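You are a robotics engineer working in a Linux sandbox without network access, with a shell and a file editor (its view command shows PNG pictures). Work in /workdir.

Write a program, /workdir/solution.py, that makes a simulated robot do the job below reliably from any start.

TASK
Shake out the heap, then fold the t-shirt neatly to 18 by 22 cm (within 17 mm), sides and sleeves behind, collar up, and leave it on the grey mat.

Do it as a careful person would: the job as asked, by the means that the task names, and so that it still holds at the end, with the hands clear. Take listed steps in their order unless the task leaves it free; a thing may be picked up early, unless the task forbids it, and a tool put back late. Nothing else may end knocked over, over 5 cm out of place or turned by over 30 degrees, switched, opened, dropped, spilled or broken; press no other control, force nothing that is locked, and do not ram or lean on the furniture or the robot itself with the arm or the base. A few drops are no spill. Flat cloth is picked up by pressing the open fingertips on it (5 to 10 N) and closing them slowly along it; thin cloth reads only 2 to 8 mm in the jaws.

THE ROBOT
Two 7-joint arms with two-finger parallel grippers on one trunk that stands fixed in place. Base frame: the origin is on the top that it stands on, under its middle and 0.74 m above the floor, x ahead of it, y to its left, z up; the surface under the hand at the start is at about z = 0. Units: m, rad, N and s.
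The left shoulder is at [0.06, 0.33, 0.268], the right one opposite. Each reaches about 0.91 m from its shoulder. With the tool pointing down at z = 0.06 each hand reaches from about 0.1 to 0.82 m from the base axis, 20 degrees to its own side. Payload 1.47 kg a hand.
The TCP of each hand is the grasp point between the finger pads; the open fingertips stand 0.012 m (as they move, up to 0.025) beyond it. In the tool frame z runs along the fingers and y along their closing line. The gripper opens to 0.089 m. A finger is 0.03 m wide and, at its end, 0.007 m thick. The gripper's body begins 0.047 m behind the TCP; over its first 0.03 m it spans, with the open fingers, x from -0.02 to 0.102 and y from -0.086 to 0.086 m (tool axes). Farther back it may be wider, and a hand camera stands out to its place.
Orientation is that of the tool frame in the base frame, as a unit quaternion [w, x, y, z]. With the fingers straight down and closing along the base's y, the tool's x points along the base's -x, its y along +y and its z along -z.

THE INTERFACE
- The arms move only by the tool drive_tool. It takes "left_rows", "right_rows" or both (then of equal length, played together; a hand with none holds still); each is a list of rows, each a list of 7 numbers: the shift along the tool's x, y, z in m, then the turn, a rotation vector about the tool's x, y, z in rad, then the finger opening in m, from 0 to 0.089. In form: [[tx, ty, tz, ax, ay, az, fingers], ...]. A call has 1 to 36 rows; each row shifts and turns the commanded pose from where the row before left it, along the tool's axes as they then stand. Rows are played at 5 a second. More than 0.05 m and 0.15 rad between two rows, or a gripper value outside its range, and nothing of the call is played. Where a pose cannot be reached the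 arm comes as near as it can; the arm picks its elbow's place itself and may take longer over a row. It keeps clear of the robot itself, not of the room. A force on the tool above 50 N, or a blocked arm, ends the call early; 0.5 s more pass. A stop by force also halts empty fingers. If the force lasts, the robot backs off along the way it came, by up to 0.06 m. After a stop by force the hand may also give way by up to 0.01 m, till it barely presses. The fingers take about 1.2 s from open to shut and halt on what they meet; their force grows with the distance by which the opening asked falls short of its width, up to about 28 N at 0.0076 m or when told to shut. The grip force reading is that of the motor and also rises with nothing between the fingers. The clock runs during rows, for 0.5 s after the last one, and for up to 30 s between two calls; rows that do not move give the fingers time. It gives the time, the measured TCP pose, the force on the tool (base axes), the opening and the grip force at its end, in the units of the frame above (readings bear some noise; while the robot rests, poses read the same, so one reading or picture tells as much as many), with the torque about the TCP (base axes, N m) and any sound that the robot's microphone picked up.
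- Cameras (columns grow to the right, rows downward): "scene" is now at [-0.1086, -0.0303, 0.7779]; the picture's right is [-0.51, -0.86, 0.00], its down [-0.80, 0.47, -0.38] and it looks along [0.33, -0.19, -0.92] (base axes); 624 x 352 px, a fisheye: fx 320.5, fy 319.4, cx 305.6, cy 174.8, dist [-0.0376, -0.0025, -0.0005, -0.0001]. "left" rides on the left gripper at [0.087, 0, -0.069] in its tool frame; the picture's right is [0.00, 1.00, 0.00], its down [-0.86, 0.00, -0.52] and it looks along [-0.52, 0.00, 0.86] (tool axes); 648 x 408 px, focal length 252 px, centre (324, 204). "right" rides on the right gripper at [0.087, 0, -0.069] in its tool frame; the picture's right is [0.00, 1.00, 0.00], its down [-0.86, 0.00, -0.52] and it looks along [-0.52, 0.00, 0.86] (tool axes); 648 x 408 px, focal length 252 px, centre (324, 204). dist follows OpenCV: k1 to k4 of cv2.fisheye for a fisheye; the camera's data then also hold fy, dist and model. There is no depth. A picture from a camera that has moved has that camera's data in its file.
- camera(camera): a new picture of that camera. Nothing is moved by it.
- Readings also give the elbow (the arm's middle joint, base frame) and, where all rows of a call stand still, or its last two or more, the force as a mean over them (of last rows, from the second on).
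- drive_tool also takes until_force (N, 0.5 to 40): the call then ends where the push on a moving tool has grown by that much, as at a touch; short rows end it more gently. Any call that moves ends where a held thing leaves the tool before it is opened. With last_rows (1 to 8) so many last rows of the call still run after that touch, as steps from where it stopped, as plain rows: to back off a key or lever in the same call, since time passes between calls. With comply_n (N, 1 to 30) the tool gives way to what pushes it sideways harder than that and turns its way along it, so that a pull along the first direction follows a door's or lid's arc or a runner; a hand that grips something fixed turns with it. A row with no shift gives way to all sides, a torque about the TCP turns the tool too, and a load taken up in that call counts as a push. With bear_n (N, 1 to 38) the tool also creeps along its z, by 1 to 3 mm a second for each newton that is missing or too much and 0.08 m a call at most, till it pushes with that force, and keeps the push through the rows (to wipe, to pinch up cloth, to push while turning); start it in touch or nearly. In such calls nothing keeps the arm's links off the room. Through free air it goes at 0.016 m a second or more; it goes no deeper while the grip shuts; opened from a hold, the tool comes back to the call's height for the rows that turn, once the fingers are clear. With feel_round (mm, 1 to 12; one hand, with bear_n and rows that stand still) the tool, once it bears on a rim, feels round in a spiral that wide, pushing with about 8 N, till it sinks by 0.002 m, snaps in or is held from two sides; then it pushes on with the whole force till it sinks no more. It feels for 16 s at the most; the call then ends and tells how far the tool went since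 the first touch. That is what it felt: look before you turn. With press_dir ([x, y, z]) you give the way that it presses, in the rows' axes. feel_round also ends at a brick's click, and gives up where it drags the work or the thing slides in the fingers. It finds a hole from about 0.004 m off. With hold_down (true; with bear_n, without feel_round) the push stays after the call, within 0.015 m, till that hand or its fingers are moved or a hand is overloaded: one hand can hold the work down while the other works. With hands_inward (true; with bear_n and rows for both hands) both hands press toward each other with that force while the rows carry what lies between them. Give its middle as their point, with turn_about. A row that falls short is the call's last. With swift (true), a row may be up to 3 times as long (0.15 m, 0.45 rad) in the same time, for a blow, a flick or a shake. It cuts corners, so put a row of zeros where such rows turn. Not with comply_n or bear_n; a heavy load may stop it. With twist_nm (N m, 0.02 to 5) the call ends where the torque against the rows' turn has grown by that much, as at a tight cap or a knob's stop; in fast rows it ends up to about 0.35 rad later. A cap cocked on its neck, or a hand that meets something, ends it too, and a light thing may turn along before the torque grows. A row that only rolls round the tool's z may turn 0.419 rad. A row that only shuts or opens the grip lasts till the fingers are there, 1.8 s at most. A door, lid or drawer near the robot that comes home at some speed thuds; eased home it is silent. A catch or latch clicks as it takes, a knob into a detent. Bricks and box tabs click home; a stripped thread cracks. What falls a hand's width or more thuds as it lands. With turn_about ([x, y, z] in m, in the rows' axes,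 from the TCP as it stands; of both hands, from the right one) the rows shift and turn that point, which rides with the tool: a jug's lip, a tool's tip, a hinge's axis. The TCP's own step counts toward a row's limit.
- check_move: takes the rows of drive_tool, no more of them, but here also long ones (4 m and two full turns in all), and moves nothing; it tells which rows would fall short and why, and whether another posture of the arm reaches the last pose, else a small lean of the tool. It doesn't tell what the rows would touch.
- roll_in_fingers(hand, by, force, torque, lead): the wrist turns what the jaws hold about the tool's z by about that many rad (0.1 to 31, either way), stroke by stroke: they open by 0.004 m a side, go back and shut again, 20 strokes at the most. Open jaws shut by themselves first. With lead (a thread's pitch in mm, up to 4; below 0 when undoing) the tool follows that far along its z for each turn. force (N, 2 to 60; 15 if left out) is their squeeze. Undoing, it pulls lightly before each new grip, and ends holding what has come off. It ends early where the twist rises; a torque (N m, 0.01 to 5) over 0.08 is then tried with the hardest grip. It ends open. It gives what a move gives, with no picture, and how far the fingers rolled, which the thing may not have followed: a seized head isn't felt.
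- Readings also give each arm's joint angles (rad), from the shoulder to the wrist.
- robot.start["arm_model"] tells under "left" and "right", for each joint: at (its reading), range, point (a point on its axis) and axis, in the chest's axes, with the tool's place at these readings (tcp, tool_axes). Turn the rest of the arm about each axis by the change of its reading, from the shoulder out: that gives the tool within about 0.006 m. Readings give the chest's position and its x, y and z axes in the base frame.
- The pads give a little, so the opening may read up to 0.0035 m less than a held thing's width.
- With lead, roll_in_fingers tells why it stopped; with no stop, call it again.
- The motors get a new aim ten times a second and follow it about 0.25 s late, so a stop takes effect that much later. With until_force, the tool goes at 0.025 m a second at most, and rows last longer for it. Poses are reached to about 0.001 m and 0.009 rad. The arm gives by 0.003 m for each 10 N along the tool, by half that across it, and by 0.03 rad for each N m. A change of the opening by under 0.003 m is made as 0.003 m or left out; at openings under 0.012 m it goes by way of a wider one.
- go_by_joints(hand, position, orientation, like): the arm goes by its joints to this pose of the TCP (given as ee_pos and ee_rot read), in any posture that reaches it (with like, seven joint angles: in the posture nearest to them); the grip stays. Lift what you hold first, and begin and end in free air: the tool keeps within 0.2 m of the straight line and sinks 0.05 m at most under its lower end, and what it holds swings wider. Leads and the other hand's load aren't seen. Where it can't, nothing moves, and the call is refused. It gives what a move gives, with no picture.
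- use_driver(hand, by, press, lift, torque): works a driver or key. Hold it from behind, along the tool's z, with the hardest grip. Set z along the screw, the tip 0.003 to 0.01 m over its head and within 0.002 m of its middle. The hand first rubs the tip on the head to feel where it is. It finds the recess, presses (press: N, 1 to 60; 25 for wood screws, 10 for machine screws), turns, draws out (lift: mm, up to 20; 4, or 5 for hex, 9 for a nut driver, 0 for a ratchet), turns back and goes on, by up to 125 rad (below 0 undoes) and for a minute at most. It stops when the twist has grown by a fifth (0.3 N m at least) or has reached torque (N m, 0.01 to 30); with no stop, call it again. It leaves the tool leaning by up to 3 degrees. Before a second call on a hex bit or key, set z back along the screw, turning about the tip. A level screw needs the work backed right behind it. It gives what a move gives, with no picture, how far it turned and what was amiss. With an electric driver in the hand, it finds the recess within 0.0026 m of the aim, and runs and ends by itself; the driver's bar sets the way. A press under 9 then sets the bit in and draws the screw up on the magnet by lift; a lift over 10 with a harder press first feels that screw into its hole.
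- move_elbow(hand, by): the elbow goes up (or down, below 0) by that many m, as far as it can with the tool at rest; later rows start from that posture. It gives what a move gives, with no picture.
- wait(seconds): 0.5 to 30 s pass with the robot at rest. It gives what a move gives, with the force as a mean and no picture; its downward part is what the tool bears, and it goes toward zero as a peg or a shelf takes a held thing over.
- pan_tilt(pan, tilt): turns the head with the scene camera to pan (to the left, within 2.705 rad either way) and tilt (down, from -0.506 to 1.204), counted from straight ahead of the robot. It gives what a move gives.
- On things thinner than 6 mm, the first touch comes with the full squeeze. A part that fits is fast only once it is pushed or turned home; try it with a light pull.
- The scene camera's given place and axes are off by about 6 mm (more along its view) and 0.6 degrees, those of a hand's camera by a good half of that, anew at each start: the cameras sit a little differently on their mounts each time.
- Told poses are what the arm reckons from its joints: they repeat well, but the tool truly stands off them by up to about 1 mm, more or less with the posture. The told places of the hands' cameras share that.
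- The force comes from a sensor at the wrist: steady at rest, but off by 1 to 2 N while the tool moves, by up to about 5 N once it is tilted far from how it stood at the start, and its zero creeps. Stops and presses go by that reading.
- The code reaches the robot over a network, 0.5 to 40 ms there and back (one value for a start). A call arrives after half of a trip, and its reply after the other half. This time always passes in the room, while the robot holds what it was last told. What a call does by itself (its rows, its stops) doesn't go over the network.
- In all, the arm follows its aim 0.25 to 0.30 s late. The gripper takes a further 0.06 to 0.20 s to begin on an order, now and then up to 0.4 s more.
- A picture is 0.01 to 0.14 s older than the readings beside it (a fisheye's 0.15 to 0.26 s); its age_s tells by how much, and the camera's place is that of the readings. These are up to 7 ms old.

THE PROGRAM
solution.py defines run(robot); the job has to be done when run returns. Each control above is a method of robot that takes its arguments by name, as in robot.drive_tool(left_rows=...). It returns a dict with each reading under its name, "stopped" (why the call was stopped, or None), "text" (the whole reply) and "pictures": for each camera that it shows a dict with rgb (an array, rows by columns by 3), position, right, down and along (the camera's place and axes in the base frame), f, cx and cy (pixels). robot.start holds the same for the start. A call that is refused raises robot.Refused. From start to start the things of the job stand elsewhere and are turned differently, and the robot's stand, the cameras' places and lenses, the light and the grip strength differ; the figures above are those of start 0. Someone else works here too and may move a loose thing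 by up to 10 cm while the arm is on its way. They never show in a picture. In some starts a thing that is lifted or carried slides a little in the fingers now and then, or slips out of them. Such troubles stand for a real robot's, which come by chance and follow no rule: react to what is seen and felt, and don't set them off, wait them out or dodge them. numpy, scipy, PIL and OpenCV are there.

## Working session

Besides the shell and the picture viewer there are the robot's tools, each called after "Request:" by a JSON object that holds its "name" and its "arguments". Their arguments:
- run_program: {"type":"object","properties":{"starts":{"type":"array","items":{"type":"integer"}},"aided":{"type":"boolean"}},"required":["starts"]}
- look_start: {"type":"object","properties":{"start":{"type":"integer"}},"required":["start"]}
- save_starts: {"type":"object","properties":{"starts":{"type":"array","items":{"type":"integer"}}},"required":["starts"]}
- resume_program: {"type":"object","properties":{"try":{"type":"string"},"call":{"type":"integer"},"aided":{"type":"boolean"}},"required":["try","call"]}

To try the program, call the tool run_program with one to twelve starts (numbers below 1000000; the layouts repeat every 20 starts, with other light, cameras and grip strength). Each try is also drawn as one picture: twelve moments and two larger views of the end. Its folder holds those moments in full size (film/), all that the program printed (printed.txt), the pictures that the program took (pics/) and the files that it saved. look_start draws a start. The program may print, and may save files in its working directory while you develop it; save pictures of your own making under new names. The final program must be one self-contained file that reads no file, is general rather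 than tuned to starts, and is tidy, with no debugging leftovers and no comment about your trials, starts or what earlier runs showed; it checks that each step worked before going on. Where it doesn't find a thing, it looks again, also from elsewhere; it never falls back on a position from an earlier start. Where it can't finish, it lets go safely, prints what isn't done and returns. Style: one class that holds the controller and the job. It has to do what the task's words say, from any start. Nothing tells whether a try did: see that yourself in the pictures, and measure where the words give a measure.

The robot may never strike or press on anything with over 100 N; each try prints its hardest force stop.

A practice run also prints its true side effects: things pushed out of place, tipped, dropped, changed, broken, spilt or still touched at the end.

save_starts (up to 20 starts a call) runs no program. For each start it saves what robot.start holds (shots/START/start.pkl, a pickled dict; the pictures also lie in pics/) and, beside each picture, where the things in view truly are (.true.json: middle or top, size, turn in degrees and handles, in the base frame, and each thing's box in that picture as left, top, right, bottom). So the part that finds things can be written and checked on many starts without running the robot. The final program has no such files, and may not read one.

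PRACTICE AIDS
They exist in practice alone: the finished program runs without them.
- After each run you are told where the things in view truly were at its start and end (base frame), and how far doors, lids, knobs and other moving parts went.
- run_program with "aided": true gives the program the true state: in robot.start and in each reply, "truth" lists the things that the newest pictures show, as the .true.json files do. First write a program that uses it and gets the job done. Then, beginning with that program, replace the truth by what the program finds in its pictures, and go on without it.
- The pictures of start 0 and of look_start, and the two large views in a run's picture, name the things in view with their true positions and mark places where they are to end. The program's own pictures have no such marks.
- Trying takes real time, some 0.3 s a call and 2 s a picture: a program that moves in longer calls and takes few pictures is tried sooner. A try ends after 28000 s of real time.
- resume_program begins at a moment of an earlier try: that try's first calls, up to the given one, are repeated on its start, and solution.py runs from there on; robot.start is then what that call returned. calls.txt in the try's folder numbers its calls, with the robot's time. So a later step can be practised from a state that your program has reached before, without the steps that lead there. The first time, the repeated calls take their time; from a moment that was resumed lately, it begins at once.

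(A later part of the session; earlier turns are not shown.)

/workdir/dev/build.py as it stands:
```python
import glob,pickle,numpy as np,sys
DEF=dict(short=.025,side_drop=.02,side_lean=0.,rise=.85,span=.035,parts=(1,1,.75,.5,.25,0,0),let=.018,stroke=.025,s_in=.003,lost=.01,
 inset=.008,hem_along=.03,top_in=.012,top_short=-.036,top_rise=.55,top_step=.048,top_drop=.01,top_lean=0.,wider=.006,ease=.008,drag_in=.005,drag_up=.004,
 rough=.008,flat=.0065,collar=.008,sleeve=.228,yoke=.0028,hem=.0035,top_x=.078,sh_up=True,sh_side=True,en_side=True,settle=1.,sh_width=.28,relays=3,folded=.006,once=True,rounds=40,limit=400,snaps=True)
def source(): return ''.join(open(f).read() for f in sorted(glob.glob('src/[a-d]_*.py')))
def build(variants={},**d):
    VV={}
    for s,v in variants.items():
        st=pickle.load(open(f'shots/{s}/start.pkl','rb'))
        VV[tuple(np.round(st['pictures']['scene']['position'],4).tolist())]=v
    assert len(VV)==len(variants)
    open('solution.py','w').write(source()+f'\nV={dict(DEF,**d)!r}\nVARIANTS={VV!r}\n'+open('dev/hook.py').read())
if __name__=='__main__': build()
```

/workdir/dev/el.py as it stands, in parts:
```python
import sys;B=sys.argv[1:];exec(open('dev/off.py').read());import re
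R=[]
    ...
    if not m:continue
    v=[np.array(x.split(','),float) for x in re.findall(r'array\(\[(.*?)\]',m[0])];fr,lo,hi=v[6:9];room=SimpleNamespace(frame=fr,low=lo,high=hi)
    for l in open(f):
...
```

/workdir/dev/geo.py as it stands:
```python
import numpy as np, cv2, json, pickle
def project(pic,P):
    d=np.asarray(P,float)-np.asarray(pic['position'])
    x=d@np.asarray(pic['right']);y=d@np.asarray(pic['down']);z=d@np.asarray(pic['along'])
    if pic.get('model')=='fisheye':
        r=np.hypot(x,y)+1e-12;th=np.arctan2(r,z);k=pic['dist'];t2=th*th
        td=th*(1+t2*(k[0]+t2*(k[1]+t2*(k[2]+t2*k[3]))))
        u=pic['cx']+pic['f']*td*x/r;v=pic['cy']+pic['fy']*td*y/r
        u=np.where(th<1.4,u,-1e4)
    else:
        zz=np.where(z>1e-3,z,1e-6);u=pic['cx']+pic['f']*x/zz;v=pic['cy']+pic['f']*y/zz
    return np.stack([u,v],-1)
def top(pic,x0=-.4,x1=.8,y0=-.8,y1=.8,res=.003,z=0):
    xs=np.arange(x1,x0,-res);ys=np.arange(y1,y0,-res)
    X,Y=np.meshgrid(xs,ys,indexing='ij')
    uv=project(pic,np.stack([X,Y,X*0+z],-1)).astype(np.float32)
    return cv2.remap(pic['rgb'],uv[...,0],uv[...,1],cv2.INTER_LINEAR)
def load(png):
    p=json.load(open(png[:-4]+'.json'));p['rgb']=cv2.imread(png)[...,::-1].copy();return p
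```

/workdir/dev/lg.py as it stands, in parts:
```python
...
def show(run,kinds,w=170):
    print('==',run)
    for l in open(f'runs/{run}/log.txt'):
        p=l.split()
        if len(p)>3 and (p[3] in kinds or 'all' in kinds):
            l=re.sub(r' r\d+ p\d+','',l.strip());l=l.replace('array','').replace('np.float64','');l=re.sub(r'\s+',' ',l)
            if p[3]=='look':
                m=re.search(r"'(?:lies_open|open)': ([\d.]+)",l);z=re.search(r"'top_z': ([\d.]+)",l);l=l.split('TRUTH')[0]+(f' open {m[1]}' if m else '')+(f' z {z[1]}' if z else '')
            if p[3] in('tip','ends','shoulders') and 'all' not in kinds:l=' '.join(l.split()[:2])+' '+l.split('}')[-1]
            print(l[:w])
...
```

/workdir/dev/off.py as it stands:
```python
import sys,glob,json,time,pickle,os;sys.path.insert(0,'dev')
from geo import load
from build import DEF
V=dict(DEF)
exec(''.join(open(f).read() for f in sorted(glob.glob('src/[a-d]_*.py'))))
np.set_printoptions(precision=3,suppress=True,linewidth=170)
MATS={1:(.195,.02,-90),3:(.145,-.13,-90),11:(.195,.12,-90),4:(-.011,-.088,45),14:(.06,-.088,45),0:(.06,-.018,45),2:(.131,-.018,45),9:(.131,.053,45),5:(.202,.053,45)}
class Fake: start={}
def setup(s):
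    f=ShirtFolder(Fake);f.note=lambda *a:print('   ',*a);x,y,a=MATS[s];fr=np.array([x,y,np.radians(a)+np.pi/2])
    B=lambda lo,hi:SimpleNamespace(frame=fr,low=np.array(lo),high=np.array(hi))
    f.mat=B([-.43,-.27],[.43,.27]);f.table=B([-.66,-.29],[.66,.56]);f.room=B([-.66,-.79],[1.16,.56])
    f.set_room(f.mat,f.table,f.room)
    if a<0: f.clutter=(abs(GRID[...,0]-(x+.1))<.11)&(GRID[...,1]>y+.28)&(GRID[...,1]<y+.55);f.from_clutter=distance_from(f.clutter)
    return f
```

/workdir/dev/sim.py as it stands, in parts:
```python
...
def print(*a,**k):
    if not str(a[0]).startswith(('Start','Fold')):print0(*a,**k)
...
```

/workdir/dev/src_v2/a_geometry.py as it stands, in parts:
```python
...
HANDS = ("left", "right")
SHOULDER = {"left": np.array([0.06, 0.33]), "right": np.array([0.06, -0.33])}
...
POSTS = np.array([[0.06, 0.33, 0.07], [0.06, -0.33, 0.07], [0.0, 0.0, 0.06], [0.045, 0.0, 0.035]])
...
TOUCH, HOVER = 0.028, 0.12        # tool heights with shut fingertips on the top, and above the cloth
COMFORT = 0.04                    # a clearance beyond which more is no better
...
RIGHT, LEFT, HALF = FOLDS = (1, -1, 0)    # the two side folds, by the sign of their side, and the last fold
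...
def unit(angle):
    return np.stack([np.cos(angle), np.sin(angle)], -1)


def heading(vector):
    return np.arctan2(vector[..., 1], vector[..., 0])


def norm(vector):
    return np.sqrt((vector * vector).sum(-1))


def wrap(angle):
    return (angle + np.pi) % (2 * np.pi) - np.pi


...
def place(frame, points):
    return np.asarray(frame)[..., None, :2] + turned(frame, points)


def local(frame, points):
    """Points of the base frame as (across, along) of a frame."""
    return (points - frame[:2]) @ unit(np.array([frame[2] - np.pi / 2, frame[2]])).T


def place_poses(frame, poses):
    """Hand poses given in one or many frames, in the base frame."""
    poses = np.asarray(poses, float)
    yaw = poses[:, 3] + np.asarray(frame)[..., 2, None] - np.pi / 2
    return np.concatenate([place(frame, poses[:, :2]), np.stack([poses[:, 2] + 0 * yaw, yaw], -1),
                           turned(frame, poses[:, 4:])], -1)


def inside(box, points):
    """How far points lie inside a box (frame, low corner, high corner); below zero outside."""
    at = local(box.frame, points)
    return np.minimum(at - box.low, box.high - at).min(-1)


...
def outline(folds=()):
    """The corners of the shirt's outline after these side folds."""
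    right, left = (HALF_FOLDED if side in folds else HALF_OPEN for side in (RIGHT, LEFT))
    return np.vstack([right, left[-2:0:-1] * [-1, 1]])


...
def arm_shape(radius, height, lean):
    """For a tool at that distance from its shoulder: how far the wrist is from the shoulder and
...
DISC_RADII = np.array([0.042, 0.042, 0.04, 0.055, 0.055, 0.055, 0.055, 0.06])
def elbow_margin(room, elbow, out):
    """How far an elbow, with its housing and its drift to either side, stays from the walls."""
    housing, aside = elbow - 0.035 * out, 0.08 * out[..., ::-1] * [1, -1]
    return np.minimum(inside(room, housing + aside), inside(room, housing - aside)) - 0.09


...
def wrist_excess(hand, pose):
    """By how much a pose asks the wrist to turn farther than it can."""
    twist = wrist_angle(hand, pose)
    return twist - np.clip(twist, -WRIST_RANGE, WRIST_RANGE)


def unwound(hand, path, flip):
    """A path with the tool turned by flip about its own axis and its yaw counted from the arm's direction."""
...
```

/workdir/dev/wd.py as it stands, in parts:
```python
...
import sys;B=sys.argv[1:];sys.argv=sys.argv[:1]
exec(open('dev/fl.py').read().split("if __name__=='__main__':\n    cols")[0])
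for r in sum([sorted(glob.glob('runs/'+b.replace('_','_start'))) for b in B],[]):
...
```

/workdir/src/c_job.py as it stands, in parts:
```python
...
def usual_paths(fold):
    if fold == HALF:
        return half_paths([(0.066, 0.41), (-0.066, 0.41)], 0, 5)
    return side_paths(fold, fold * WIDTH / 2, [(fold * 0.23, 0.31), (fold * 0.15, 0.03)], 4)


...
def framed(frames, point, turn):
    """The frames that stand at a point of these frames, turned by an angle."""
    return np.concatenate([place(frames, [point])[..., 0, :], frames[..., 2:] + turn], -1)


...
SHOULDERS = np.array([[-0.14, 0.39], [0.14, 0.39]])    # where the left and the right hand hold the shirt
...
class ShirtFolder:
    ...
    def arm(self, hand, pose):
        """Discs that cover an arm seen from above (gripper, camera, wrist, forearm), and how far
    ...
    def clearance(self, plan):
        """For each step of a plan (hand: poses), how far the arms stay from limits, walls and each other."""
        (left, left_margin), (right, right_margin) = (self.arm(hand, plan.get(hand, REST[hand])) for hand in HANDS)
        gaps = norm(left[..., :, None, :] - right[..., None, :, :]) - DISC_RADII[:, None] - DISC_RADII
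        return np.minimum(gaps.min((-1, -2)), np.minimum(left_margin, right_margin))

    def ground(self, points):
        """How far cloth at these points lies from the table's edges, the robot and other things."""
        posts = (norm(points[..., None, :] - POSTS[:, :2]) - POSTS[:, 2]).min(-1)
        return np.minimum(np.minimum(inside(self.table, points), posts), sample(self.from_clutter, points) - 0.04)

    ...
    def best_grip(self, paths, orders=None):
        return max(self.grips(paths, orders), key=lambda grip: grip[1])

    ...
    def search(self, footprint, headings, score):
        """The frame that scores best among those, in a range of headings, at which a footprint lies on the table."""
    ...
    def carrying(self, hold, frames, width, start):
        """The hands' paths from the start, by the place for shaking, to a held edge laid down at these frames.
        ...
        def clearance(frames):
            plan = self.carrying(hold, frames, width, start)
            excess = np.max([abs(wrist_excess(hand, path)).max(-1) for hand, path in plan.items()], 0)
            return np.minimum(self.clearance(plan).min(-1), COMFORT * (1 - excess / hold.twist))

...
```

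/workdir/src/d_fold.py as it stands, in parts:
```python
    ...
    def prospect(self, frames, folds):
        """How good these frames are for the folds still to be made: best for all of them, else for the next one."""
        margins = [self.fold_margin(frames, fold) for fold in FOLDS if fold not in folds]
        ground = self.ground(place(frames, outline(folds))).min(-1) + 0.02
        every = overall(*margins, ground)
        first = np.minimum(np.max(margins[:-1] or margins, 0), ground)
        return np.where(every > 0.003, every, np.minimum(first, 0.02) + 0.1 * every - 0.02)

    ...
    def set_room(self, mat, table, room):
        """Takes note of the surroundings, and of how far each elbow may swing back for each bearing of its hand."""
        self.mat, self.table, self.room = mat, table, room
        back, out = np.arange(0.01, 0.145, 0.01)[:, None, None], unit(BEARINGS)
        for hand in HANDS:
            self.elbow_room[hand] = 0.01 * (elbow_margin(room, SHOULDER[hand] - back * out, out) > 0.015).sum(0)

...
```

```bash
cd /workdir; cat > dev/fe2.py <<'E'
exec(open('dev/off.py').read());import re
def real(run):
    f=ShirtFolder(Fake);f.note=lambda *a:print('   ',*a)
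    m=[l for l in open(f'runs/{run}/log.txt') if ' map ' in l][0]
    v=[np.array(x.split(','),float) for x in re.findall(r'array\(\[(.*?)\]',m)]
    f.set_room(*[SimpleNamespace(frame=v[i],low=v[i+1],high=v[i+2]) for i in(0,3,6)]);return f
def parts(f,hand,pose):
    self=f
    offset, lean, yaw = pose[..., :2] - SHOULDER[hand], self.lean(hand, pose), pose[..., 3] - wrist_excess(hand, pose)
    radius, out = norm(offset), unit(heading(offset));discs,m=f.arm(hand,pose)
    stretch, elbow = arm_shape(radius, pose[..., 2], (lean * out).sum(-1));elbow = SHOULDER[hand] + elbow[..., None] * out
    posts = norm(discs[..., :4, None, :] - POSTS[:, :2]) - DISC_RADII[:4, None] - POSTS[:, 2]
    posts[..., 2:] += 0.2 * np.maximum(pose[..., 2] - 0.05, 0)[..., None, None]
    return dict(far=2*(.64-stretch),near=stretch-.135,posts=posts.min((-1,-2)),trunk=norm(elbow-[-.07,0])-.14,x=pose[...,0]-.05,fore=norm(discs[..., 4:, :]).min(-1) - 0.09,wall=(inside(self.room, discs) - DISC_RADII).min(-1) - 0.01,elbow=elbow_margin(self.room,elbow,out),twist=COMFORT-.06*abs(wrist_excess(hand,pose)))
def why(f,plan):
    o=['all %.3f'%f.clearance(plan).min()]
    for h,p in plan.items():
        o+=['%s.%s[%d] %.3f'%(h[0],k,v.argmin(),v.min()) for k,v in parts(f,h,p).items() if v.min()<.02]
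    return ' '.join(o)
def report(f,fr):
    print('frame',fr,'collar',place(fr,[[0,.38]])[0],'ground %.3f'%f.ground(place(fr,outline())).min())
    for k in FOLDS:
        plan,m=f.best_grip([place_poses(fr,p) for p in usual_paths(k)]);print('  fold',k,'%.3f'%m,why(f,plan))
if __name__=='__main__':
  for run in sys.argv[1:]:
    f=real(run)
    for H in((-1.6,-.4),(-.4,.5),(.5,1.6)):
        fr,w=f.search(outline()[[1,2,4,6,-6,-4,-2,-1]],H,lambda F:f.prospect(F,[]));print(run,w);report(f,fr)
        lay=framed(fr,(0,.38),np.pi);hold=SimpleNamespace(depth=.38,side=RIGHT)
        for t in(0,np.pi):
            P=place_poses(fr,[[*p,TOUCH,t,0,0] for p in SHOULDERS]);start={h:unwound(h,p[None],0)[0] for h,p in zip(HANDS,P)}
            print('  lay',why(f,f.carrying(hold,lay,.288,start)))
E
python3 dev/fe2.py 027_start4 027_start14 027_start3
```

```text
027_start4 -0.014276876921010977
frame [ 0.264  0.367 -1.694] collar [ 0.217 -0.01 ] ground -0.000
  fold 1 -0.084 all -0.084 l.posts[0] -0.079 l.x[0] -0.053 r.posts[0] -0.076 r.fore[0] -0.004
  fold -1 0.023 all 0.046
  fold 0 -0.096 all -0.095 l.near[4] -0.052 l.posts[0] 0.018 r.far[4] -0.046
  lay all -0.094 l.twist[5] -0.000 r.posts[6] -0.094 r.fore[9] -0.012
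  lay all -0.069 r.posts[10] -0.060 r.fore[9] -0.012
027_start4 -0.00415057520136115
frame [0.097 0.069 0.613] collar [0.407 0.287] ground 0.019
  fold 1 0.022 all 0.025
  fold -1 -0.042 all -0.042 l.near[0] -0.021 r.posts[0] -0.023 r.x[0] -0.015 r.fore[0] -0.042
  fold 0 -0.045 all -0.039 r.far[0] 0.010 r.posts[4] -0.017 l.near[4] 0.002 l.posts[4] 0.015 l.x[4] 0.004 l.twist[4] -0.022
  lay all -0.065 l.posts[4] 0.016 l.x[5] -0.065 l.elbow[7] -0.016
  lay all -0.065 l.posts[7] -0.025 l.x[5] -0.065 l.elbow[7] -0.016 l.twist[5] -0.046
027_start4 -0.0037846820057967426
frame [0.149 0.009 0.88 ] collar [0.391 0.302] ground 0.021
  fold 1 0.023 all 0.066
  fold -1 -0.037 all -0.037 r.far[0] -0.034 r.posts[0] 0.002 r.fore[0] 0.019 l.near[0] -0.008 l.posts[3] -0.037 l.x[0] 0.002
  fold 0 -0.042 all -0.035 r.far[0] -0.033 l.posts[4] -0.022 l.twist[4] -0.029
  lay all -0.034 l.near[9] 0.013 l.x[5] -0.034
  lay all -0.034 l.near[9] 0.013 l.posts[4] -0.021 l.x[5] -0.034 l.twist[5] -0.047
027_start14 -0.006926749479449355
frame [ 0.214  0.26  -1.244] collar [ 0.336 -0.1  ] ground 0.001
  fold 1 -0.074 all -0.074 r.near[0] 0.014 r.posts[0] -0.025 l.near[0] -0.062 l.elbow[0] -0.074
  fold -1 0.020 all 0.022
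  fold 0 -0.057 all -0.056 r.posts[4] -0.014 l.near[4] 0.009 l.elbow[3] 0.018
  lay all -0.045 r.posts[5] -0.045 r.x[5] 0.016 r.fore[5] -0.024
  lay all -0.045 r.posts[5] -0.045 r.x[5] 0.016 r.fore[5] -0.024
027_start14 -0.002558914604800424
frame [0.134 0.017 0.673] collar [0.431 0.254] ground 0.020
  fold 1 0.022 all 0.052
  fold -1 -0.028 all -0.027 l.near[0] -0.027 l.elbow[1] 0.016 r.x[0] 0.014 r.fore[0] -0.025
  fold 0 -0.029 all -0.023 l.posts[4] -0.012 l.elbow[3] 0.017 l.twist[4] -0.017
  lay all -0.033 l.x[5] -0.033 l.elbow[7] 0.009
  lay all -0.033 l.posts[4] 0.016 l.x[5] -0.033 l.elbow[7] 0.009 l.twist[5] -0.035
027_start14 -0.0022804657830309064
frame [0.154 0.017 0.722] collar [0.44  0.269] ground 0.020
  fold 1 0.022 all 0.073
  fold -1 -0.024 all -0.024 l.near[0] -0.024 l.elbow[1] 0.016 r.fore[0] -0.016
  fold 0 -0.026 all -0.020 r.far[0] -0.014 l.posts[4] -0.002 l.elbow[3] 0.018 l.twist[4] -0.016
  lay all -0.017 l.x[5] -0.017 l.elbow[7] 0.012
  lay all -0.017 l.x[5] -0.017 l.elbow[7] 0.012 l.twist[5] -0.034
027_start3 -0.0003200006760730699
frame [ 0.174  0.061 -0.283] collar [ 0.539 -0.045] ground 0.089
  fold 1 0.029 all 0.029
  fold -1 -0.003 all -0.002 r.far[0] 0.014 l.near[0] 0.017 l.elbow[0] -0.002
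  fold 0 -0.005 all -0.002 r.posts[4] -0.002 r.elbow[3] 0.017 r.twist[4] 0.015 l.elbow[4] 0.004
  lay all -0.023 l.elbow[5] -0.023 r.elbow[5] 0.014 r.twist[5] 0.009
  lay all -0.023 l.elbow[5] -0.023 r.elbow[5] 0.014
027_start3 -0.0001977078065577495
frame [ 0.174 -0.046  0.287] collar [0.538 0.062] ground 0.098
  fold 1 0.002 all 0.002 r.elbow[0] 0.002
  fold -1 0.025 all 0.025
  fold 0 -0.004 all -0.001 r.elbow[4] 0.007 l.posts[4] 0.000 l.elbow[3] 0.016 l.twist[4] 0.016
  lay all -0.021 l.elbow[6] 0.016 r.elbow[5] -0.021
  lay all -0.021 l.elbow[6] 0.016 l.twist[5] 0.009 r.elbow[5] -0.021
027_start3 -0.00023262807010685643
frame [ 0.174 -0.043  0.313] collar [0.535 0.074] ground 0.099
  fold 1 0.006 all 0.007 r.elbow[0] 0.007
  fold -1 0.027 all 0.028
  fold 0 -0.005 all -0.001 r.elbow[4] 0.009 l.posts[4] -0.001 l.elbow[3] 0.016 l.twist[4] 0.014
  lay all -0.018 l.elbow[6] 0.015 r.elbow[5] -0.018
  lay all -0.022 l.elbow[6] 0.015 l.twist[5] 0.006 r.elbow[5] -0.018
```

```bash
cd /workdir; cat > dev/j1.py <<'E'
import sys;B=sys.argv[1:];exec(open('dev/off.py').read());import re
R=[]
for f in sum([sorted(glob.glob(f'runs/{b}_*/trace.txt')) for b in B],[]):
    last={}
    for l in open(f):
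        for k in re.finditer(r'\b([lr]) \[([^\]]*)\] el \[([^\]]*)\] q \[([^\]]*)\]',l):
            h={'l':'left','r':'right'}[k[1]];p,e,q=(np.array(k[i].split(),float) for i in(2,3,4));b=heading(p[:2]-SHOULDER[h]);r=norm(p[:2]-SHOULDER[h]);s=-1 if h=='left' else 1
            o=(e[:2]-SHOULDER[h]);cur=(b,s*q[0],r,o@unit(b),o@unit(b+np.pi/2),q,p)
            if h in last and 'drive_tool' in l:
                a=last[h];R.append((cur[0]-a[0],cur[1]-a[1],a[2],r,a[3],cur[3],a[4],cur[4],q[6]-a[5][6],s,a[1]-a[0],a[6][2],p[2]))
            last[h]=cur
R=np.array(R);np.save('/tmp/R.npy',R)
S=R[(abs(R[:,0])>.45)&(abs(R[:,6])<.02)&(R[:,9]<0)]
print('db dj1 r0 r1 out0 out1 as0 as1 dq7 s off z0 z1');print(S[np.argsort(S[:,5])][::6])
E
python3 dev/j1.py 027; grep -n go_by runs/027_start14/trace.txt | head -12 | cut -c1-260; grep -B1 go_by runs/027_start14/trace.txt | sed -n 5,22p| cut -c1-200
```

```text
db dj1 r0 r1 out0 out1 as0 as1 dq7 s off z0 z1
[[-0.582 -0.35   0.247  0.235 -0.026 -0.142  0.008 -0.024 -0.44  -1.    -0.091  0.027  0.408]
 [ 0.513  0.43   0.306  0.24  -0.135 -0.141  0.013  0.032  0.53  -1.    -0.07   0.312  0.12 ]
 [ 0.531  0.45   0.307  0.244 -0.134 -0.139  0.004  0.021  0.52  -1.    -0.019  0.312  0.12 ]
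 [-0.47  -0.39   0.255  0.304 -0.129 -0.136  0.02   0.006 -0.47  -1.    -0.109  0.12   0.289]
 [ 0.48   0.04   0.351  0.128 -0.019 -0.133  0.     0.077 -0.21  -1.    -0.008  0.51   0.438]
 [ 0.534  0.44   0.314  0.26  -0.129 -0.121  0.002  0.019  0.5   -1.    -0.006  0.312  0.12 ]
 [-0.794 -0.35   0.41   0.37  -0.016 -0.104  0.002 -0.06  -0.14  -1.    -0.029  0.3    0.482]
 [-0.706 -0.25   0.41   0.37  -0.017 -0.101  0.005 -0.053 -0.13  -1.    -0.079  0.3    0.481]
 [-0.821 -0.36   0.41   0.37  -0.016 -0.094  0.002 -0.06  -0.13  -1.    -0.029  0.299  0.48 ]
 [-0.819 -0.35   0.41   0.371 -0.017 -0.091  0.003 -0.057 -0.12  -1.    -0.039  0.3    0.479]
 [-0.758 -0.32   0.412  0.289 -0.013 -0.083  0.015 -0.028  0.4   -1.    -0.239  0.3    0.119]
 [-0.887 -0.01   0.182  0.269 -0.119 -0.069 -0.016 -0.151  0.46  -1.     0.112  0.51   0.448]
 [-0.507 -0.32   0.301  0.368 -0.14  -0.054  0.002 -0.015 -0.51  -1.    -0.01   0.289  0.48 ]
 [-0.521 -0.33   0.306  0.372 -0.134 -0.05   0.007 -0.014 -0.48  -1.    -0.031  0.288  0.48 ]
 [-0.51  -0.14   0.451  0.368  0.078 -0.035 -0.013  0.007  1.08  -1.    -0.461  0.121  0.48 ]
 [ 0.655  0.31   0.24   0.312 -0.067 -0.031 -0.007  0.023  0.    -1.     0.058  0.121  0.204]
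 [ 0.677  0.31   0.37   0.402 -0.1   -0.029 -0.002  0.029  0.02  -1.     0.009  0.48   0.318]
 [ 0.679  0.33   0.584  0.409  0.184 -0.019 -0.008  0.029 -0.78  -1.    -0.068  0.12   0.308]
 [ 0.77   0.35   0.37   0.41  -0.115 -0.017 -0.019  0.02   0.07  -1.     0.124  0.479  0.301]
 [ 0.583  0.46   0.264  0.411 -0.116 -0.016  0.02   0.016  0.93  -1.    -0.119  0.12   0.299]
 [ 0.824  0.38   0.371  0.41  -0.099 -0.016 -0.013  0.023  0.06  -1.     0.09   0.479  0.3  ]
 [ 0.819  0.37   0.371  0.411 -0.099 -0.015 -0.013  0.023  0.06  -1.     0.1    0.48   0.3  ]
 [ 1.091  0.29   0.394  0.411  0.021 -0.014 -0.019  0.016 -2.7   -1.     0.555  0.131  0.299]
 [ 0.558  0.27   0.384  0.411 -0.07  -0.014  0.018  0.029  0.03  -1.    -0.151  0.405  0.299]
 [ 0.568  0.36   0.403  0.4    0.034 -0.008 -0.008 -0.011  1.05  -1.     0.399  0.12   0.207]
 [ 0.633  0.34   0.449  0.419  0.078  0.012  0.01  -0.003 -0.06  -1.     0.387  0.12   0.204]
 [-0.512 -0.24   0.645  0.315  0.252  0.03   0.004 -0.008  0.45  -1.     0.025  0.029  0.035]
 [-0.676 -0.16   0.37   0.401  0.081  0.041 -0.013 -0.     0.88  -1.    -0.397  0.028  0.568]
 [-0.849 -0.35   0.438  0.431  0.127  0.047 -0.012 -0.001  1.    -1.    -0.159  0.028  0.567]
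 [ 0.691  0.29   0.46   0.344  0.033  0.057  0.003 -0.004 -0.05  -1.    -0.161  0.331  0.032]
 [-0.778 -0.44   0.489  0.446  0.074  0.131  0.004  0.047  0.21  -1.     0.193  0.4    0.032]
 [ 0.843  0.44   0.487  0.464  0.082  0.141  0.001 -0.036 -0.18  -1.     0.02   0.431  0.033]
 [-0.495 -0.3    0.411  0.574 -0.016  0.178  0.018 -0.009  0.87  -1.    -0.269  0.3    0.118]
 [ 0.848  0.34   0.416  0.558  0.022  0.199 -0.01  -0.02  -0.04  -1.     0.363  0.463  0.033]
 [-0.616 -0.52   0.41   0.642 -0.017  0.23   0.002  0.01   1.97  -1.    -0.029  0.3    0.117]]
1:t3.6 go_by_joints n0 l [0.47  0.35  0.299] el [0.044 0.331 0.565] q [-0.02 -0.23 -0.02  2.08 -0.01  1.3  -0.04] f [-0.3  0.  -0.1] :: 
2:t7.0 go_by_joints n0 r [ 0.469 -0.35   0.301] el [ 0.043 -0.327  0.565] q [-0.08 -0.23  0.03  2.08  0.    1.3  -0.05] f [ 0.1 -0.1 -0.1] :: 
7:t17.4 go_by_joints n0 l [0.326 0.073 0.479] el [-0.02   0.389  0.549] q [ 0.67 -0.52  0.06  1.89  0.04  1.46 -0.04] f [0.2 0.4 0.1] :: 
21:t51.0 go_by_joints n0 r [ 0.253 -0.078  0.12 ] el [ 0.015 -0.36   0.561] q [ 0.75 -0.35  0.17  2.73  0.08  0.76  0.19] f [ 0.1 -0.2 -0.1] :: 
35:t78.5 go_by_joints n0 l [0.283 0.409 0.12 ] el [-0.077  0.299  0.53 ] q [-0.26 -0.67 -0.1   2.94 -0.08  0.92  1.06] f [0.3 0.2 0. ] :: 
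78:t211.3 go_by_joints n0 l [0.213 0.214 0.51 ] el [-0.05   0.388  0.539] q [ 0.52 -0.61  0.06  1.7   0.03  2.17 -0.02] f [ 0.6  0.  -0.4] :: 
84:t222.2 go_by_joints n0 l [0.089 0.044 0.449] el [0.022 0.433 0.545] q [ 1.27 -0.55  0.12  1.9   0.07  1.79  0.79] f [ 0.7 -0.2 -0.3] :: 
86:t225.6 go_by_joints n0 l [0.198 0.203 0.223] el [-0.028  0.415  0.539] q [ 0.76 -0.6  -0.02  2.57 -0.    1.61  0.15] f [ 2.1 -1.2 -0.5] :: 
90:t232.2 go_by_joints n0 l [0.306 0.358 0.119] el [-0.073  0.35   0.534] q [ 0.07 -0.64 -0.2   2.92 -0.16  0.89 -0.59] f [ 0.4 -0.1 -0.1] :: 
109:t284.6 go_by_joints n0 l [0.272 0.405 0.12 ] el [-0.077  0.296  0.53 ] q [-0.27 -0.67 -0.08  2.92 -0.05  0.98 -1.34] f [ 0.3 -0.2  0. ] :: 
114:t296.2 go_by_joints n0 l [0.215 0.225 0.51 ] el [-0.059  0.363  0.539] q [ 0.33 -0.6   0.12  1.69  0.06  2.2  -0.25] f [ 0.3 -0.3 -0.6] :: 
120:t306.8 go_by_joints n0 l [0.104 0.091 0.458] el [0.005 0.432 0.542] q [ 1.14 -0.57  0.14  1.86  0.07  1.96  0.58] f [ 0.  -0.2 -0.5] :: 
t17.4 go_by_joints n0 l [0.326 0.073 0.479] el [-0.02   0.389  0.549] q [ 0.67 -0.52  0.06  1.89  0.04  1.46 -0.04] f [0.2 0.4 0.1] :: 
--
t49.8 drive_tool n6 l [0.588 0.182 0.12 ] el [0.208 0.278 0.521] q [ 0.37  0.38 -0.11  1.87  0.05  0.89  0.9 ] f [ 0.3 -0.3 -0.8] | r [ 0.253 -0.079  0.12 ] el [-0.015 -0.338  0.556] q [ 0.44 -0.4   0
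t51.0 go_by_joints n0 r [ 0.253 -0.078  0.12 ] el [ 0.015 -0.36   0.561] q [ 0.75 -0.35  0.17  2.73  0.08  0.76  0.19] f [ 0.1 -0.2 -0.1] :: 
--
t77.5 drive_tool n3 l [0.283 0.409 0.121] el [-0.094  0.343  0.523] q [-0.03 -0.71 -0.35  2.93 -0.27  0.94  1.22] f [0.4 0.1 0. ] | r [ 0.179 -0.049  0.12 ] el [ 0.015 -0.381  0.558] q [ 0.99 -0.4   0
t78.5 go_by_joints n0 l [0.283 0.409 0.12 ] el [-0.077  0.299  0.53 ] q [-0.26 -0.67 -0.1   2.94 -0.08  0.92  1.06] f [0.3 0.2 0. ] :: 
--
t210.2 drive_tool n21 l [0.213 0.213 0.508] el [-0.071  0.342  0.535] q [ 0.18 -0.63  0.22  1.7   0.11  2.18 -0.2 ] f [ 0.5 -0.3 -0.5] | r [0.442 0.054 0.508] el [ 0.133 -0.253  0.546] q [ 0.83  0.19 
t211.3 go_by_joints n0 l [0.213 0.214 0.51 ] el [-0.05   0.388  0.539] q [ 0.52 -0.61  0.06  1.7   0.03  2.17 -0.02] f [ 0.6  0.  -0.4] :: 
--
t219.8 drive_tool n6 l [0.089 0.044 0.45 ] el [-0.085  0.382  0.523] q [ 0.51 -0.69  0.51  1.87  0.34  1.88  0.43] f [ 1.1 -0.5  0. ] | r [ 0.329 -0.121  0.448] el [ 0.026 -0.381  0.559] q [ 0.86 -0.3
t222.2 go_by_joints n0 l [0.089 0.044 0.449] el [0.022 0.433 0.545] q [ 1.27 -0.55  0.12  1.9   0.07  1.79  0.79] f [ 0.7 -0.2 -0.3] :: 
t224.5 drive_tool n9 l [0.199 0.205 0.223] el [0.015 0.457 0.533] q [ 1.11 -0.64 -0.31  2.57 -0.13  1.63  0.32] f [ 2.3 -1.7 -0.2] | r [0.437 0.038 0.223] el [ 0.134 -0.251  0.545] q [ 0.87  0.2  -0.1
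t225.6 go_by_joints n0 l [0.198 0.203 0.223] el [-0.028  0.415  0.539] q [ 0.76 -0.6  -0.02  2.57 -0.    1.61  0.15] f [ 2.1 -1.2 -0.5] :: 
--
t231.1 drive_tool n3 l [0.306 0.358 0.119] el [-0.072  0.404  0.524] q [ 0.34 -0.68 -0.5   2.9  -0.38  0.94 -0.41] f [ 0.  -0.3 -0.2] | r [0.544 0.192 0.12 ] el [ 0.234 -0.133  0.408] q [ 0.86  0.9  -
t232.2 go_by_joints n0 l [0.306 0.358 0.119] el [-0.073  0.35   0.534] q [ 0.07 -0.64 -0.2   2.92 -0.16  0.89 -0.59] f [ 0.4 -0.1 -0.1] :: 
```

```bash
cd /workdir; ls runs/027_start14 runs/027_start14/film | head -40; python3 - <<'E'
import cv2,numpy as np,glob
ims=[]
for s in (14,9,3,2):
    F=sorted(glob.glob(f'runs/027_start{s}/film/*.png'));im=cv2.imread(F[8]);print(im.shape);ims.append(cv2.resize(im,(800,int(800*im.shape[0]/im.shape[1]))))
cv2.imwrite('pics/s.png',np.vstack([np.hstack(ims[:2]),np.hstack(ims[2:])]))
E
```

```text
runs/027_start14:
calls.txt
film
film.png
log.txt
pics
printed.txt
solution.py
trace.txt

runs/027_start14/film:
00_0s.png
01_14s.png
02_40s.png
03_65s.png
04_83s.png
05_114s.png
06_159s.png
07_205s.png
08_241s.png
09_299s.png
10_363s.png
11_431s.png
(400, 640, 3)
(400, 640, 3)
(400, 640, 3)
(400, 640, 3)
```

View /workdir/pics/s.png

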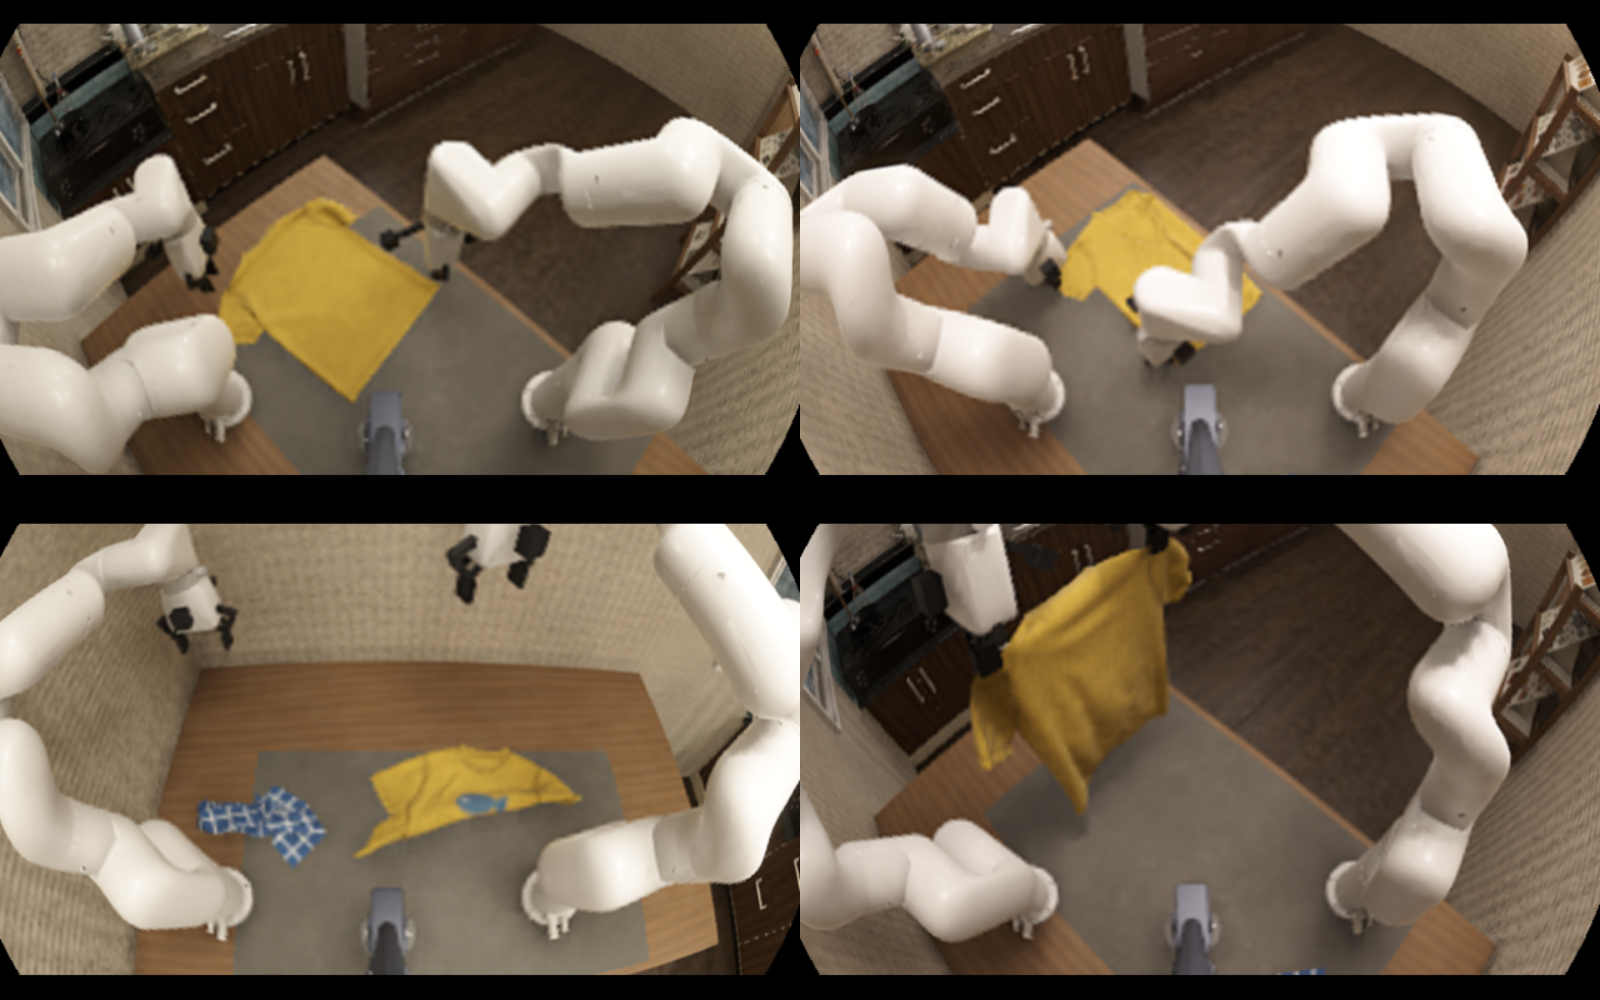

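```bash
cd /workdir; cat > dev/el2.py <<'E'
import sys;B=sys.argv[1:];exec(open('dev/off.py').read());import re
def mat(s):
    for f in sorted(glob.glob(f'shots/{s%20}/pics/*.true.json')):
        for t in json.load(open(f))['things']:
            if 'mat' in t['name']:return np.array(t['top'][:2]),np.radians(t['yaw'])
R=[]
for f in sum([sorted(glob.glob(f'runs/{b}_*/trace.txt')) for b in B],[]):
    m=[l for l in open(f.replace('trace','log')) if ' map ' in l]
    if not m:continue
    s=int(re.search(r'start(\d+)',f)[1]);c,a=mat(s);fr=np.r_[c,a+np.pi/2]
    v=[np.array(x.split(','),float) for x in re.findall(r'array\(\[(.*?)\]',m[0])]
    P=local(fr,place(v[6],[v[7],v[8]]));T=local(fr,place(v[3],[v[4],v[5]]))
    if os.environ.get('M'):print(s,c,np.degrees(a),'room',P.min(0),P.max(0),'table',T.min(0),T.max(0))
    room=SimpleNamespace(frame=fr,low=np.array([-.66,-.8]),high=np.array([1.16,.56]))
    for l in open(f):
        for k in re.finditer(r'\b([lr]) \[([^\]]*)\] el \[([^\]]*)\] q \[([^\]]*)\] f \[([^\]]*)\]',l):
            h={'l':'left','r':'right'}[k[1]];p,e,q,F=(np.array(k[i].split(),float) for i in(2,3,4,5));b=heading(p[:2]-SHOULDER[h])
            d=inside(room,e[:2]);g=np.array([inside(room,e[:2]+s) for s in 1e-3*np.eye(2)])-d
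            R.append((d,np.degrees(wrap(heading(-g)-b)),h[0],f[5:-10],l.split()[0],l.split()[1],(e[:2]-SHOULDER[h])@unit(b),(e[:2]-SHOULDER[h])@unit(b+np.pi/2),p,q,'BLOCK' if 'blocked' in l else ''))
R.sort(key=lambda r:r[0])
for r in R[:int(os.environ.get('N',30))]:print('d %.3f dir %4.0f %s %s %s %s out %.3f aside %.3f %s %s %s'%r)
E
M=1 N=24 python3 dev/el2.py 027
```

```text
Traceback (most recent call last):
  File "/workdir/dev/el2.py", line 10, in <module>
    s=int(re.search(r'start(\d+)',f)[1]);c,a=mat(s);fr=np.r_[c,a+np.pi/2]
                                         ^^^
TypeError: cannot unpack non-iterable NoneType object
```

```bash
cd /workdir; for s in $(seq 0 19); do echo $s $(cat shots/$s/pics/*.true.json | grep -o '"name": "grey mat", "top": [^]]*], "size": [^]]*], "yaw": [-0-9.]*' | head -1); done; ls shots/14/pics; cat shots/14/pics/*scene.true.json | head -c 600
```

```text
0
1 "name": "grey mat", "top": [0.195, 0.02, 0.0], "size": [0.86, 0.54], "yaw": -90.0
2 "name": "grey mat", "top": [0.131, -0.018, 0.0], "size": [0.86, 0.54], "yaw": 45.0
3 "name": "grey mat", "top": [0.145, -0.13, 0.0], "size": [0.86, 0.54], "yaw": -90.0
4 "name": "grey mat", "top": [-0.011, -0.088, 0.0], "size": [0.86, 0.54], "yaw": 45.0
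5 "name": "grey mat", "top": [0.202, 0.053, 0.0], "size": [0.86, 0.54], "yaw": 45.0
6 "name": "grey mat", "top": [0.195, -0.08, 0.0], "size": [0.86, 0.54], "yaw": -90.0
7 "name": "grey mat", "top": [0.195, 0.02, 0.0], "size": [0.86, 0.54], "yaw": -90.0
8 "name": "grey mat", "top": [0.195, 0.02, 0.0], "size": [0.86, 0.54], "yaw": -90.0
9 "name": "grey mat", "top": [0.131, 0.053, 0.0], "size": [0.86, 0.54], "yaw": 45.0
10 "name": "grey mat", "top": [0.131, 0.053, 0.0], "size": [0.86, 0.54], "yaw": 45.0
11 "name": "grey mat", "top": [0.195, 0.12, 0.0], "size": [0.86, 0.54], "yaw": -90.0
12 "name": "grey mat", "top": [0.195, 0.12, 0.0], "size": [0.86, 0.54], "yaw": -90.0
13 "name": "grey mat", "top": [0.131, 0.053, 0.0], "size": [0.86, 0.54], "yaw": 45.0
14 "name": "grey mat", "top": [0.06, -0.088, 0.0], "size": [0.86, 0.54], "yaw": 45.0
15 "name": "grey mat", "top": [0.131, 0.053, 0.0], "size": [0.86, 0.54], "yaw": 45.0
16 "name": "grey mat", "top": [0.06, -0.088, 0.0], "size": [0.86, 0.54], "yaw": 45.0
17 "name": "grey mat", "top": [0.131, -0.018, 0.0], "size": [0.86, 0.54], "yaw": 45.0
18 "name": "grey mat", "top": [-0.011, -0.088, 0.0], "size": [0.86, 0.54], "yaw": 45.0
19 "name": "grey mat", "top": [0.195, 0.02, 0.0], "size": [0.86, 0.54], "yaw": -90.0
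000_left.json
000_left.png
000_left.true.json
000_right.json
000_right.png
000_right.true.json
000_scene.json
000_scene.png
000_scene.true.json
{"time_s": 0.0, "things": [{"name": "grey mat", "top": [0.06, -0.088, 0.0], "size": [0.86, 0.54], "yaw": 45.0}, {"name": "yellow t-shirt", "centre": [0.303, 0.33, 0.032], "corners": [[0.372, 0.41, 0.002], [0.186, 0.299, 0.004], [0.22, 0.254, 0.004], [0.431, 0.331, 0.009]], "top_z": 0.112, "own_corners": [[0.28, 0.254, 0.001], [0.299, 0.324, 0.001], [0.414, 0.339, 0.001], [0.212, 0.306, 0.001]], "lies_open": 0.2, "neck": [0.356, 0.399, 0.005], "box": [96, 162, 159, 236]}]}
```

```bash
cd /workdir; sed -i "s/^def mat(s):/def mat(s):\n    if s%20==0:return np.array([.06,-.018]),np.pi\/4/" dev/el2.py; M=1 N=24 python3 dev/el2.py 027; grep -n -i -E 'blocked|stopped' runs/027_start3/trace.txt | cut -c1-700
```

```text
0 [ 0.06  -0.018] 45.0 room [-0.682 -0.787] [1.174 0.539] table [-0.682 -0.291] [0.669 0.539]
1 [0.195 0.02 ] -90.0 room [-0.673 -0.795] [1.141 0.567] table [-0.673 -0.291] [0.646 0.567]
11 [0.195 0.12 ] -90.0 room [-0.67  -0.789] [1.174 0.569] table [-0.67  -0.289] [0.674 0.569]
12 [0.195 0.12 ] -90.0 room [-0.675 -0.802] [1.145 0.558] table [-0.679 -0.302] [0.645 0.554]
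14 [ 0.06  -0.088] 45.0 room [-0.653 -0.779] [1.185 0.57 ] table [-0.653 -0.279] [0.685 0.57 ]
19 [0.195 0.02 ] -90.0 room [-0.671 -0.809] [1.157 0.553] table [-0.675 -0.309] [0.657 0.549]
2 [ 0.131 -0.018] 45.0 room [-0.679 -0.776] [1.192 0.545] table [-0.679 -0.285] [0.683 0.545]
3 [ 0.145 -0.13 ] -90.0 room [-0.683 -0.296] [1.143 0.572] table [-0.683 -0.296] [0.643 0.568]
4 [-0.011 -0.088] 45.0 room [-0.666 -0.776] [1.169 0.544] table [-0.666 -0.281] [0.665 0.544]
5 [0.202 0.053] 45.0 room [-0.666 -0.785] [1.192 0.555] table [-0.666 -0.29 ] [0.687 0.555]
7 [0.195 0.02 ] -90.0 room [-0.678 -0.779] [1.152 0.577] table [-0.678 -0.279] [0.652 0.577]
9 [0.131 0.053] 45.0 room [-0.686 -0.794] [1.173 0.534] table [-0.686 -0.298] [0.669 0.534]
d 0.099 dir  129 l 027_start2 t182.9 drive_tool out -0.098 aside 0.133 [0.328 0.357 0.12 ] [ 0.61 -0.7  -0.76  2.84 -0.58  0.96 -0.33] 
d 0.102 dir   93 l 027_start3 t354.4 drive_tool out -0.026 aside 0.097 [0.449 0.313 0.285] [ 0.97 -0.45 -0.78  2.17 -0.31  1.31  0.48] BLOCK
d 0.103 dir   93 l 027_start3 t355.9 drive_tool out -0.026 aside 0.096 [0.449 0.312 0.285] [ 0.97 -0.44 -0.78  2.17 -0.32  1.31  0.49] 
d 0.103 dir  126 l 027_start9 t173.6 drive_tool out -0.124 aside 0.170 [0.298 0.367 0.12 ] [ 0.6  -0.9  -0.82  2.9  -0.69  1.1  -0.22] 
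d 0.105 dir  129 l 027_start5 t369.3 drive_tool out -0.096 aside 0.126 [0.335 0.36  0.12 ] [ 0.59 -0.68 -0.75  2.83 -0.57  0.92 -0.34] 
d 0.107 dir  119 l 027_start5 t95.6 drive_tool out -0.132 aside 0.106 [0.293 0.397 0.119] [ 0.23 -0.74 -0.57  2.92 -0.45  0.96 -1.09] 
d 0.112 dir  128 l 027_start5 t173.2 drive_tool out -0.092 aside 0.121 [0.336 0.362 0.119] [ 0.57 -0.66 -0.74  2.83 -0.55  0.91 -0.4 ] 
d 0.112 dir  127 l 027_start14 t319.8 drive_tool out -0.121 aside 0.099 [0.315 0.366 0.12 ] [ 0.37 -0.7  -0.56  2.9  -0.45  0.91 -0.5 ] BLOCK
d 0.114 dir  127 l 027_start14 t378.4 drive_tool out -0.105 aside 0.109 [0.312 0.365 0.101] [ 0.46 -0.66 -0.67  2.92 -0.55  0.87 -0.4 ] BLOCK
d 0.114 dir  127 l 027_start14 t316.9 drive_tool out -0.106 aside 0.108 [0.315 0.365 0.099] [ 0.44 -0.66 -0.67  2.93 -0.56  0.84 -0.43] BLOCK
d 0.115 dir  127 l 027_start14 t317.9 drive_tool out -0.104 aside 0.109 [0.315 0.365 0.099] [ 0.45 -0.66 -0.68  2.92 -0.55  0.84 -0.44] 
d 0.115 dir -140 l 027_start14 t364.6 drive_tool out -0.069 aside -0.151 [0.082 0.062 0.448] [ 0.5  -0.74  0.51  1.89  0.34  1.93  0.33] 
d 0.115 dir  127 l 027_start14 t375.6 drive_tool out -0.088 aside 0.121 [0.314 0.365 0.08 ] [ 0.55 -0.64 -0.81  2.94 -0.68  0.79 -0.32] BLOCK
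d 0.115 dir  127 l 027_start14 t376.5 drive_tool out -0.087 aside 0.122 [0.314 0.365 0.08 ] [ 0.55 -0.64 -0.83  2.93 -0.66  0.79 -0.34] 
d 0.115 dir  128 l 027_start5 t223.2 drive_tool out -0.087 aside 0.121 [0.34  0.364 0.12 ] [ 0.59 -0.64 -0.76  2.81 -0.55  0.91 -0.42] 
d 0.116 dir -141 l 027_start14 t425.6 drive_tool out -0.069 aside -0.150 [0.086 0.06  0.449] [ 0.49 -0.74  0.5   1.89  0.34  1.93  0.36] 
d 0.119 dir  129 l 027_start14 t231.1 drive_tool out -0.123 aside 0.088 [0.306 0.358 0.119] [ 0.34 -0.68 -0.5   2.9  -0.38  0.94 -0.41] 
d 0.121 dir  128 l 027_start5 t314.7 drive_tool out -0.099 aside 0.104 [0.334 0.363 0.12 ] [ 0.47 -0.64 -0.64  2.84 -0.47  0.88 -0.51] 
d 0.125 dir -141 l 027_start14 t219.8 drive_tool out -0.066 aside -0.139 [0.089 0.044 0.45 ] [ 0.51 -0.69  0.51  1.87  0.34  1.88  0.43] 
d 0.127 dir -146 l 027_start14 t305.2 drive_tool out -0.059 aside -0.158 [0.105 0.091 0.458] [ 0.33 -0.75  0.52  1.84  0.31  2.05  0.14] 
d 0.131 dir  123 l 027_start5 t283.6 drive_tool out -0.130 aside 0.073 [0.305 0.38  0.12 ] [ 0.17 -0.68 -0.42  2.92 -0.33  0.91 -1.07] 
d 0.135 dir -146 l 027_start2 t172.9 drive_tool out -0.074 aside -0.121 [0.109 0.088 0.458] [ 0.52 -0.65  0.46  1.82  0.23  2.03  0.29] 
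d 0.136 dir  167 l 027_start3 t185.3 drive_tool out -0.067 aside -0.007 [0.115 0.089 0.121] [ 1.28 -0.4   0.06  2.73  0.03  1.07  0.09] 
d 0.136 dir -148 l 027_start5 t358.2 drive_tool out -0.065 aside -0.136 [0.114 0.096 0.459] [ 0.39 -0.68  0.5   1.81  0.25  2.07  0.21] 
147:t354.4 drive_tool n10 l [0.449 0.313 0.285] el [0.038 0.428 0.548] q [ 0.97 -0.45 -0.78  2.17 -0.31  1.31  0.48] f [ 0.   0.  -0.8] | r [ 0.34  -0.108  0.455] el [ 0.03  -0.325  0.564] q [ 0.32 -0.26  0.26  1.63  0.08  1.84 -0.23] f [-1.7  0.9  1.9] :: left joints allow a turn about the tool's z of: [4.189, -2.793] right joints allow a turn about the tool's z of: [4.363, -2.967] the left forearm leant on something, up to 30 N stops so far: 1 stopped in row 10 (left hand): the arm was blocked (forearm on something outside); the commanded pose is now the measured one
```

```bash
cd /workdir; grep -H -i -E 'leant|touch' runs/02[3-7]_start*/trace.txt | sed -E 's/(runs.[0-9_a-z]*).trace.txt:(t[0-9.]*).*::/\1 \2/; s/(left|right) joints allow[^]]*]//g' | cut -c1-200 | head -30; cat dev/maps.py; cat runs/027_start9/printed.txt
```

```text
runs/027_start14 t316.9   the left forearm leant on something, up to 95 N hardest press of base, trunk or arm so far: 90 N stops so far: 1 stopped in row 3 (left hand): the arm was blocked (forearm on
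runs/027_start14 t319.8   the left forearm leant on something, up to 37 N hardest press of base, trunk or arm so far: 90 N stops so far: 2 stopped in row 2 (left hand): the arm was blocked (forearm on
runs/027_start14 t375.6   the left forearm leant on something, up to 125 N hardest press of base, trunk or arm so far: 120 N stops so far: 3 stopped in row 3 (left hand): the arm was blocked (forearm 
runs/027_start14 t378.4   the left forearm leant on something, up to 170 N hardest press of base, trunk or arm so far: 168 N stops so far: 4 stopped in row 2 (left hand): the arm was blocked (forearm 
runs/027_start3 t97.1 the left forearm leant on something, up to 10 N
runs/027_start3 t354.4   the left forearm leant on something, up to 30 N stops so far: 1 stopped in row 10 (left hand): the arm was blocked (forearm on something outside); the commanded pose is now th
from geo import *
ims=[]
for i in range(20):
    d=pickle.load(open(f'../shots/{i}/start.pkl','rb'))
    res=.004
    im=top(d['pictures']['scene'],res=res)[...,::-1].copy()
    px=lambda p:(int((.8-p[1])/res),int((.8-p[0])/res))
    T={}
    for c in ['scene','left','right']:
        for t in json.load(open(f'../shots/{i}/pics/000_{c}.true.json'))['things']: T[t['name']]=t
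    s=T.get('yellow t-shirt');m=T.get('grey mat')
    print(i,s and (s['centre'],s['top_z'],s['lies_open']),m and (m['top'],m['size'],m['yaw']),list(T),d['left_ee_pos'],d['right_ee_pos'],d['pictures']['scene']['position'])
    if s: cv2.circle(im,px(s['centre']),5,(0,0,255),-1)
    for x in np.arange(-.4,.8,.2): cv2.line(im,px((x,.8)),px((x,-.8)),(80,80,80),1)
    for y in np.arange(-.8,.8,.2): cv2.line(im,px((-.4,y)),px((.8,y)),(80,80,80),1)
    if m:
        a=np.radians(m['yaw']);R=np.array([[np.cos(a),-np.sin(a)],[np.sin(a),np.cos(a)]])
        q=[px(np.array(m['top'][:2])+R@(np.array(m['size'])*k/2)) for k in [(1,1),(1,-1),(-1,-1),(-1,1)]]
        cv2.polylines(im,[np.array(q)],True,(0,255,0))
    cv2.putText(im,str(i),(5,25),0,1,(0,255,0),2);ims.append(im)
cv2.imwrite('../pics/top.png',np.vstack([np.hstack(ims[j*4:j*4+4]) for j in range(5)]))
Folding anew: it measures 20.1 by 22.2 cm
t430.2 r3442 p66 LIMIT t430.2 r3442 p66 end
```

```bash
cd /workdir; python3 dev/yk.py 9 .0026 027_0 027_1 027_2 027_3 027_4 027_5 027_7 027_9 027_11 027_12 027_14 027_19
```

```text
45
```

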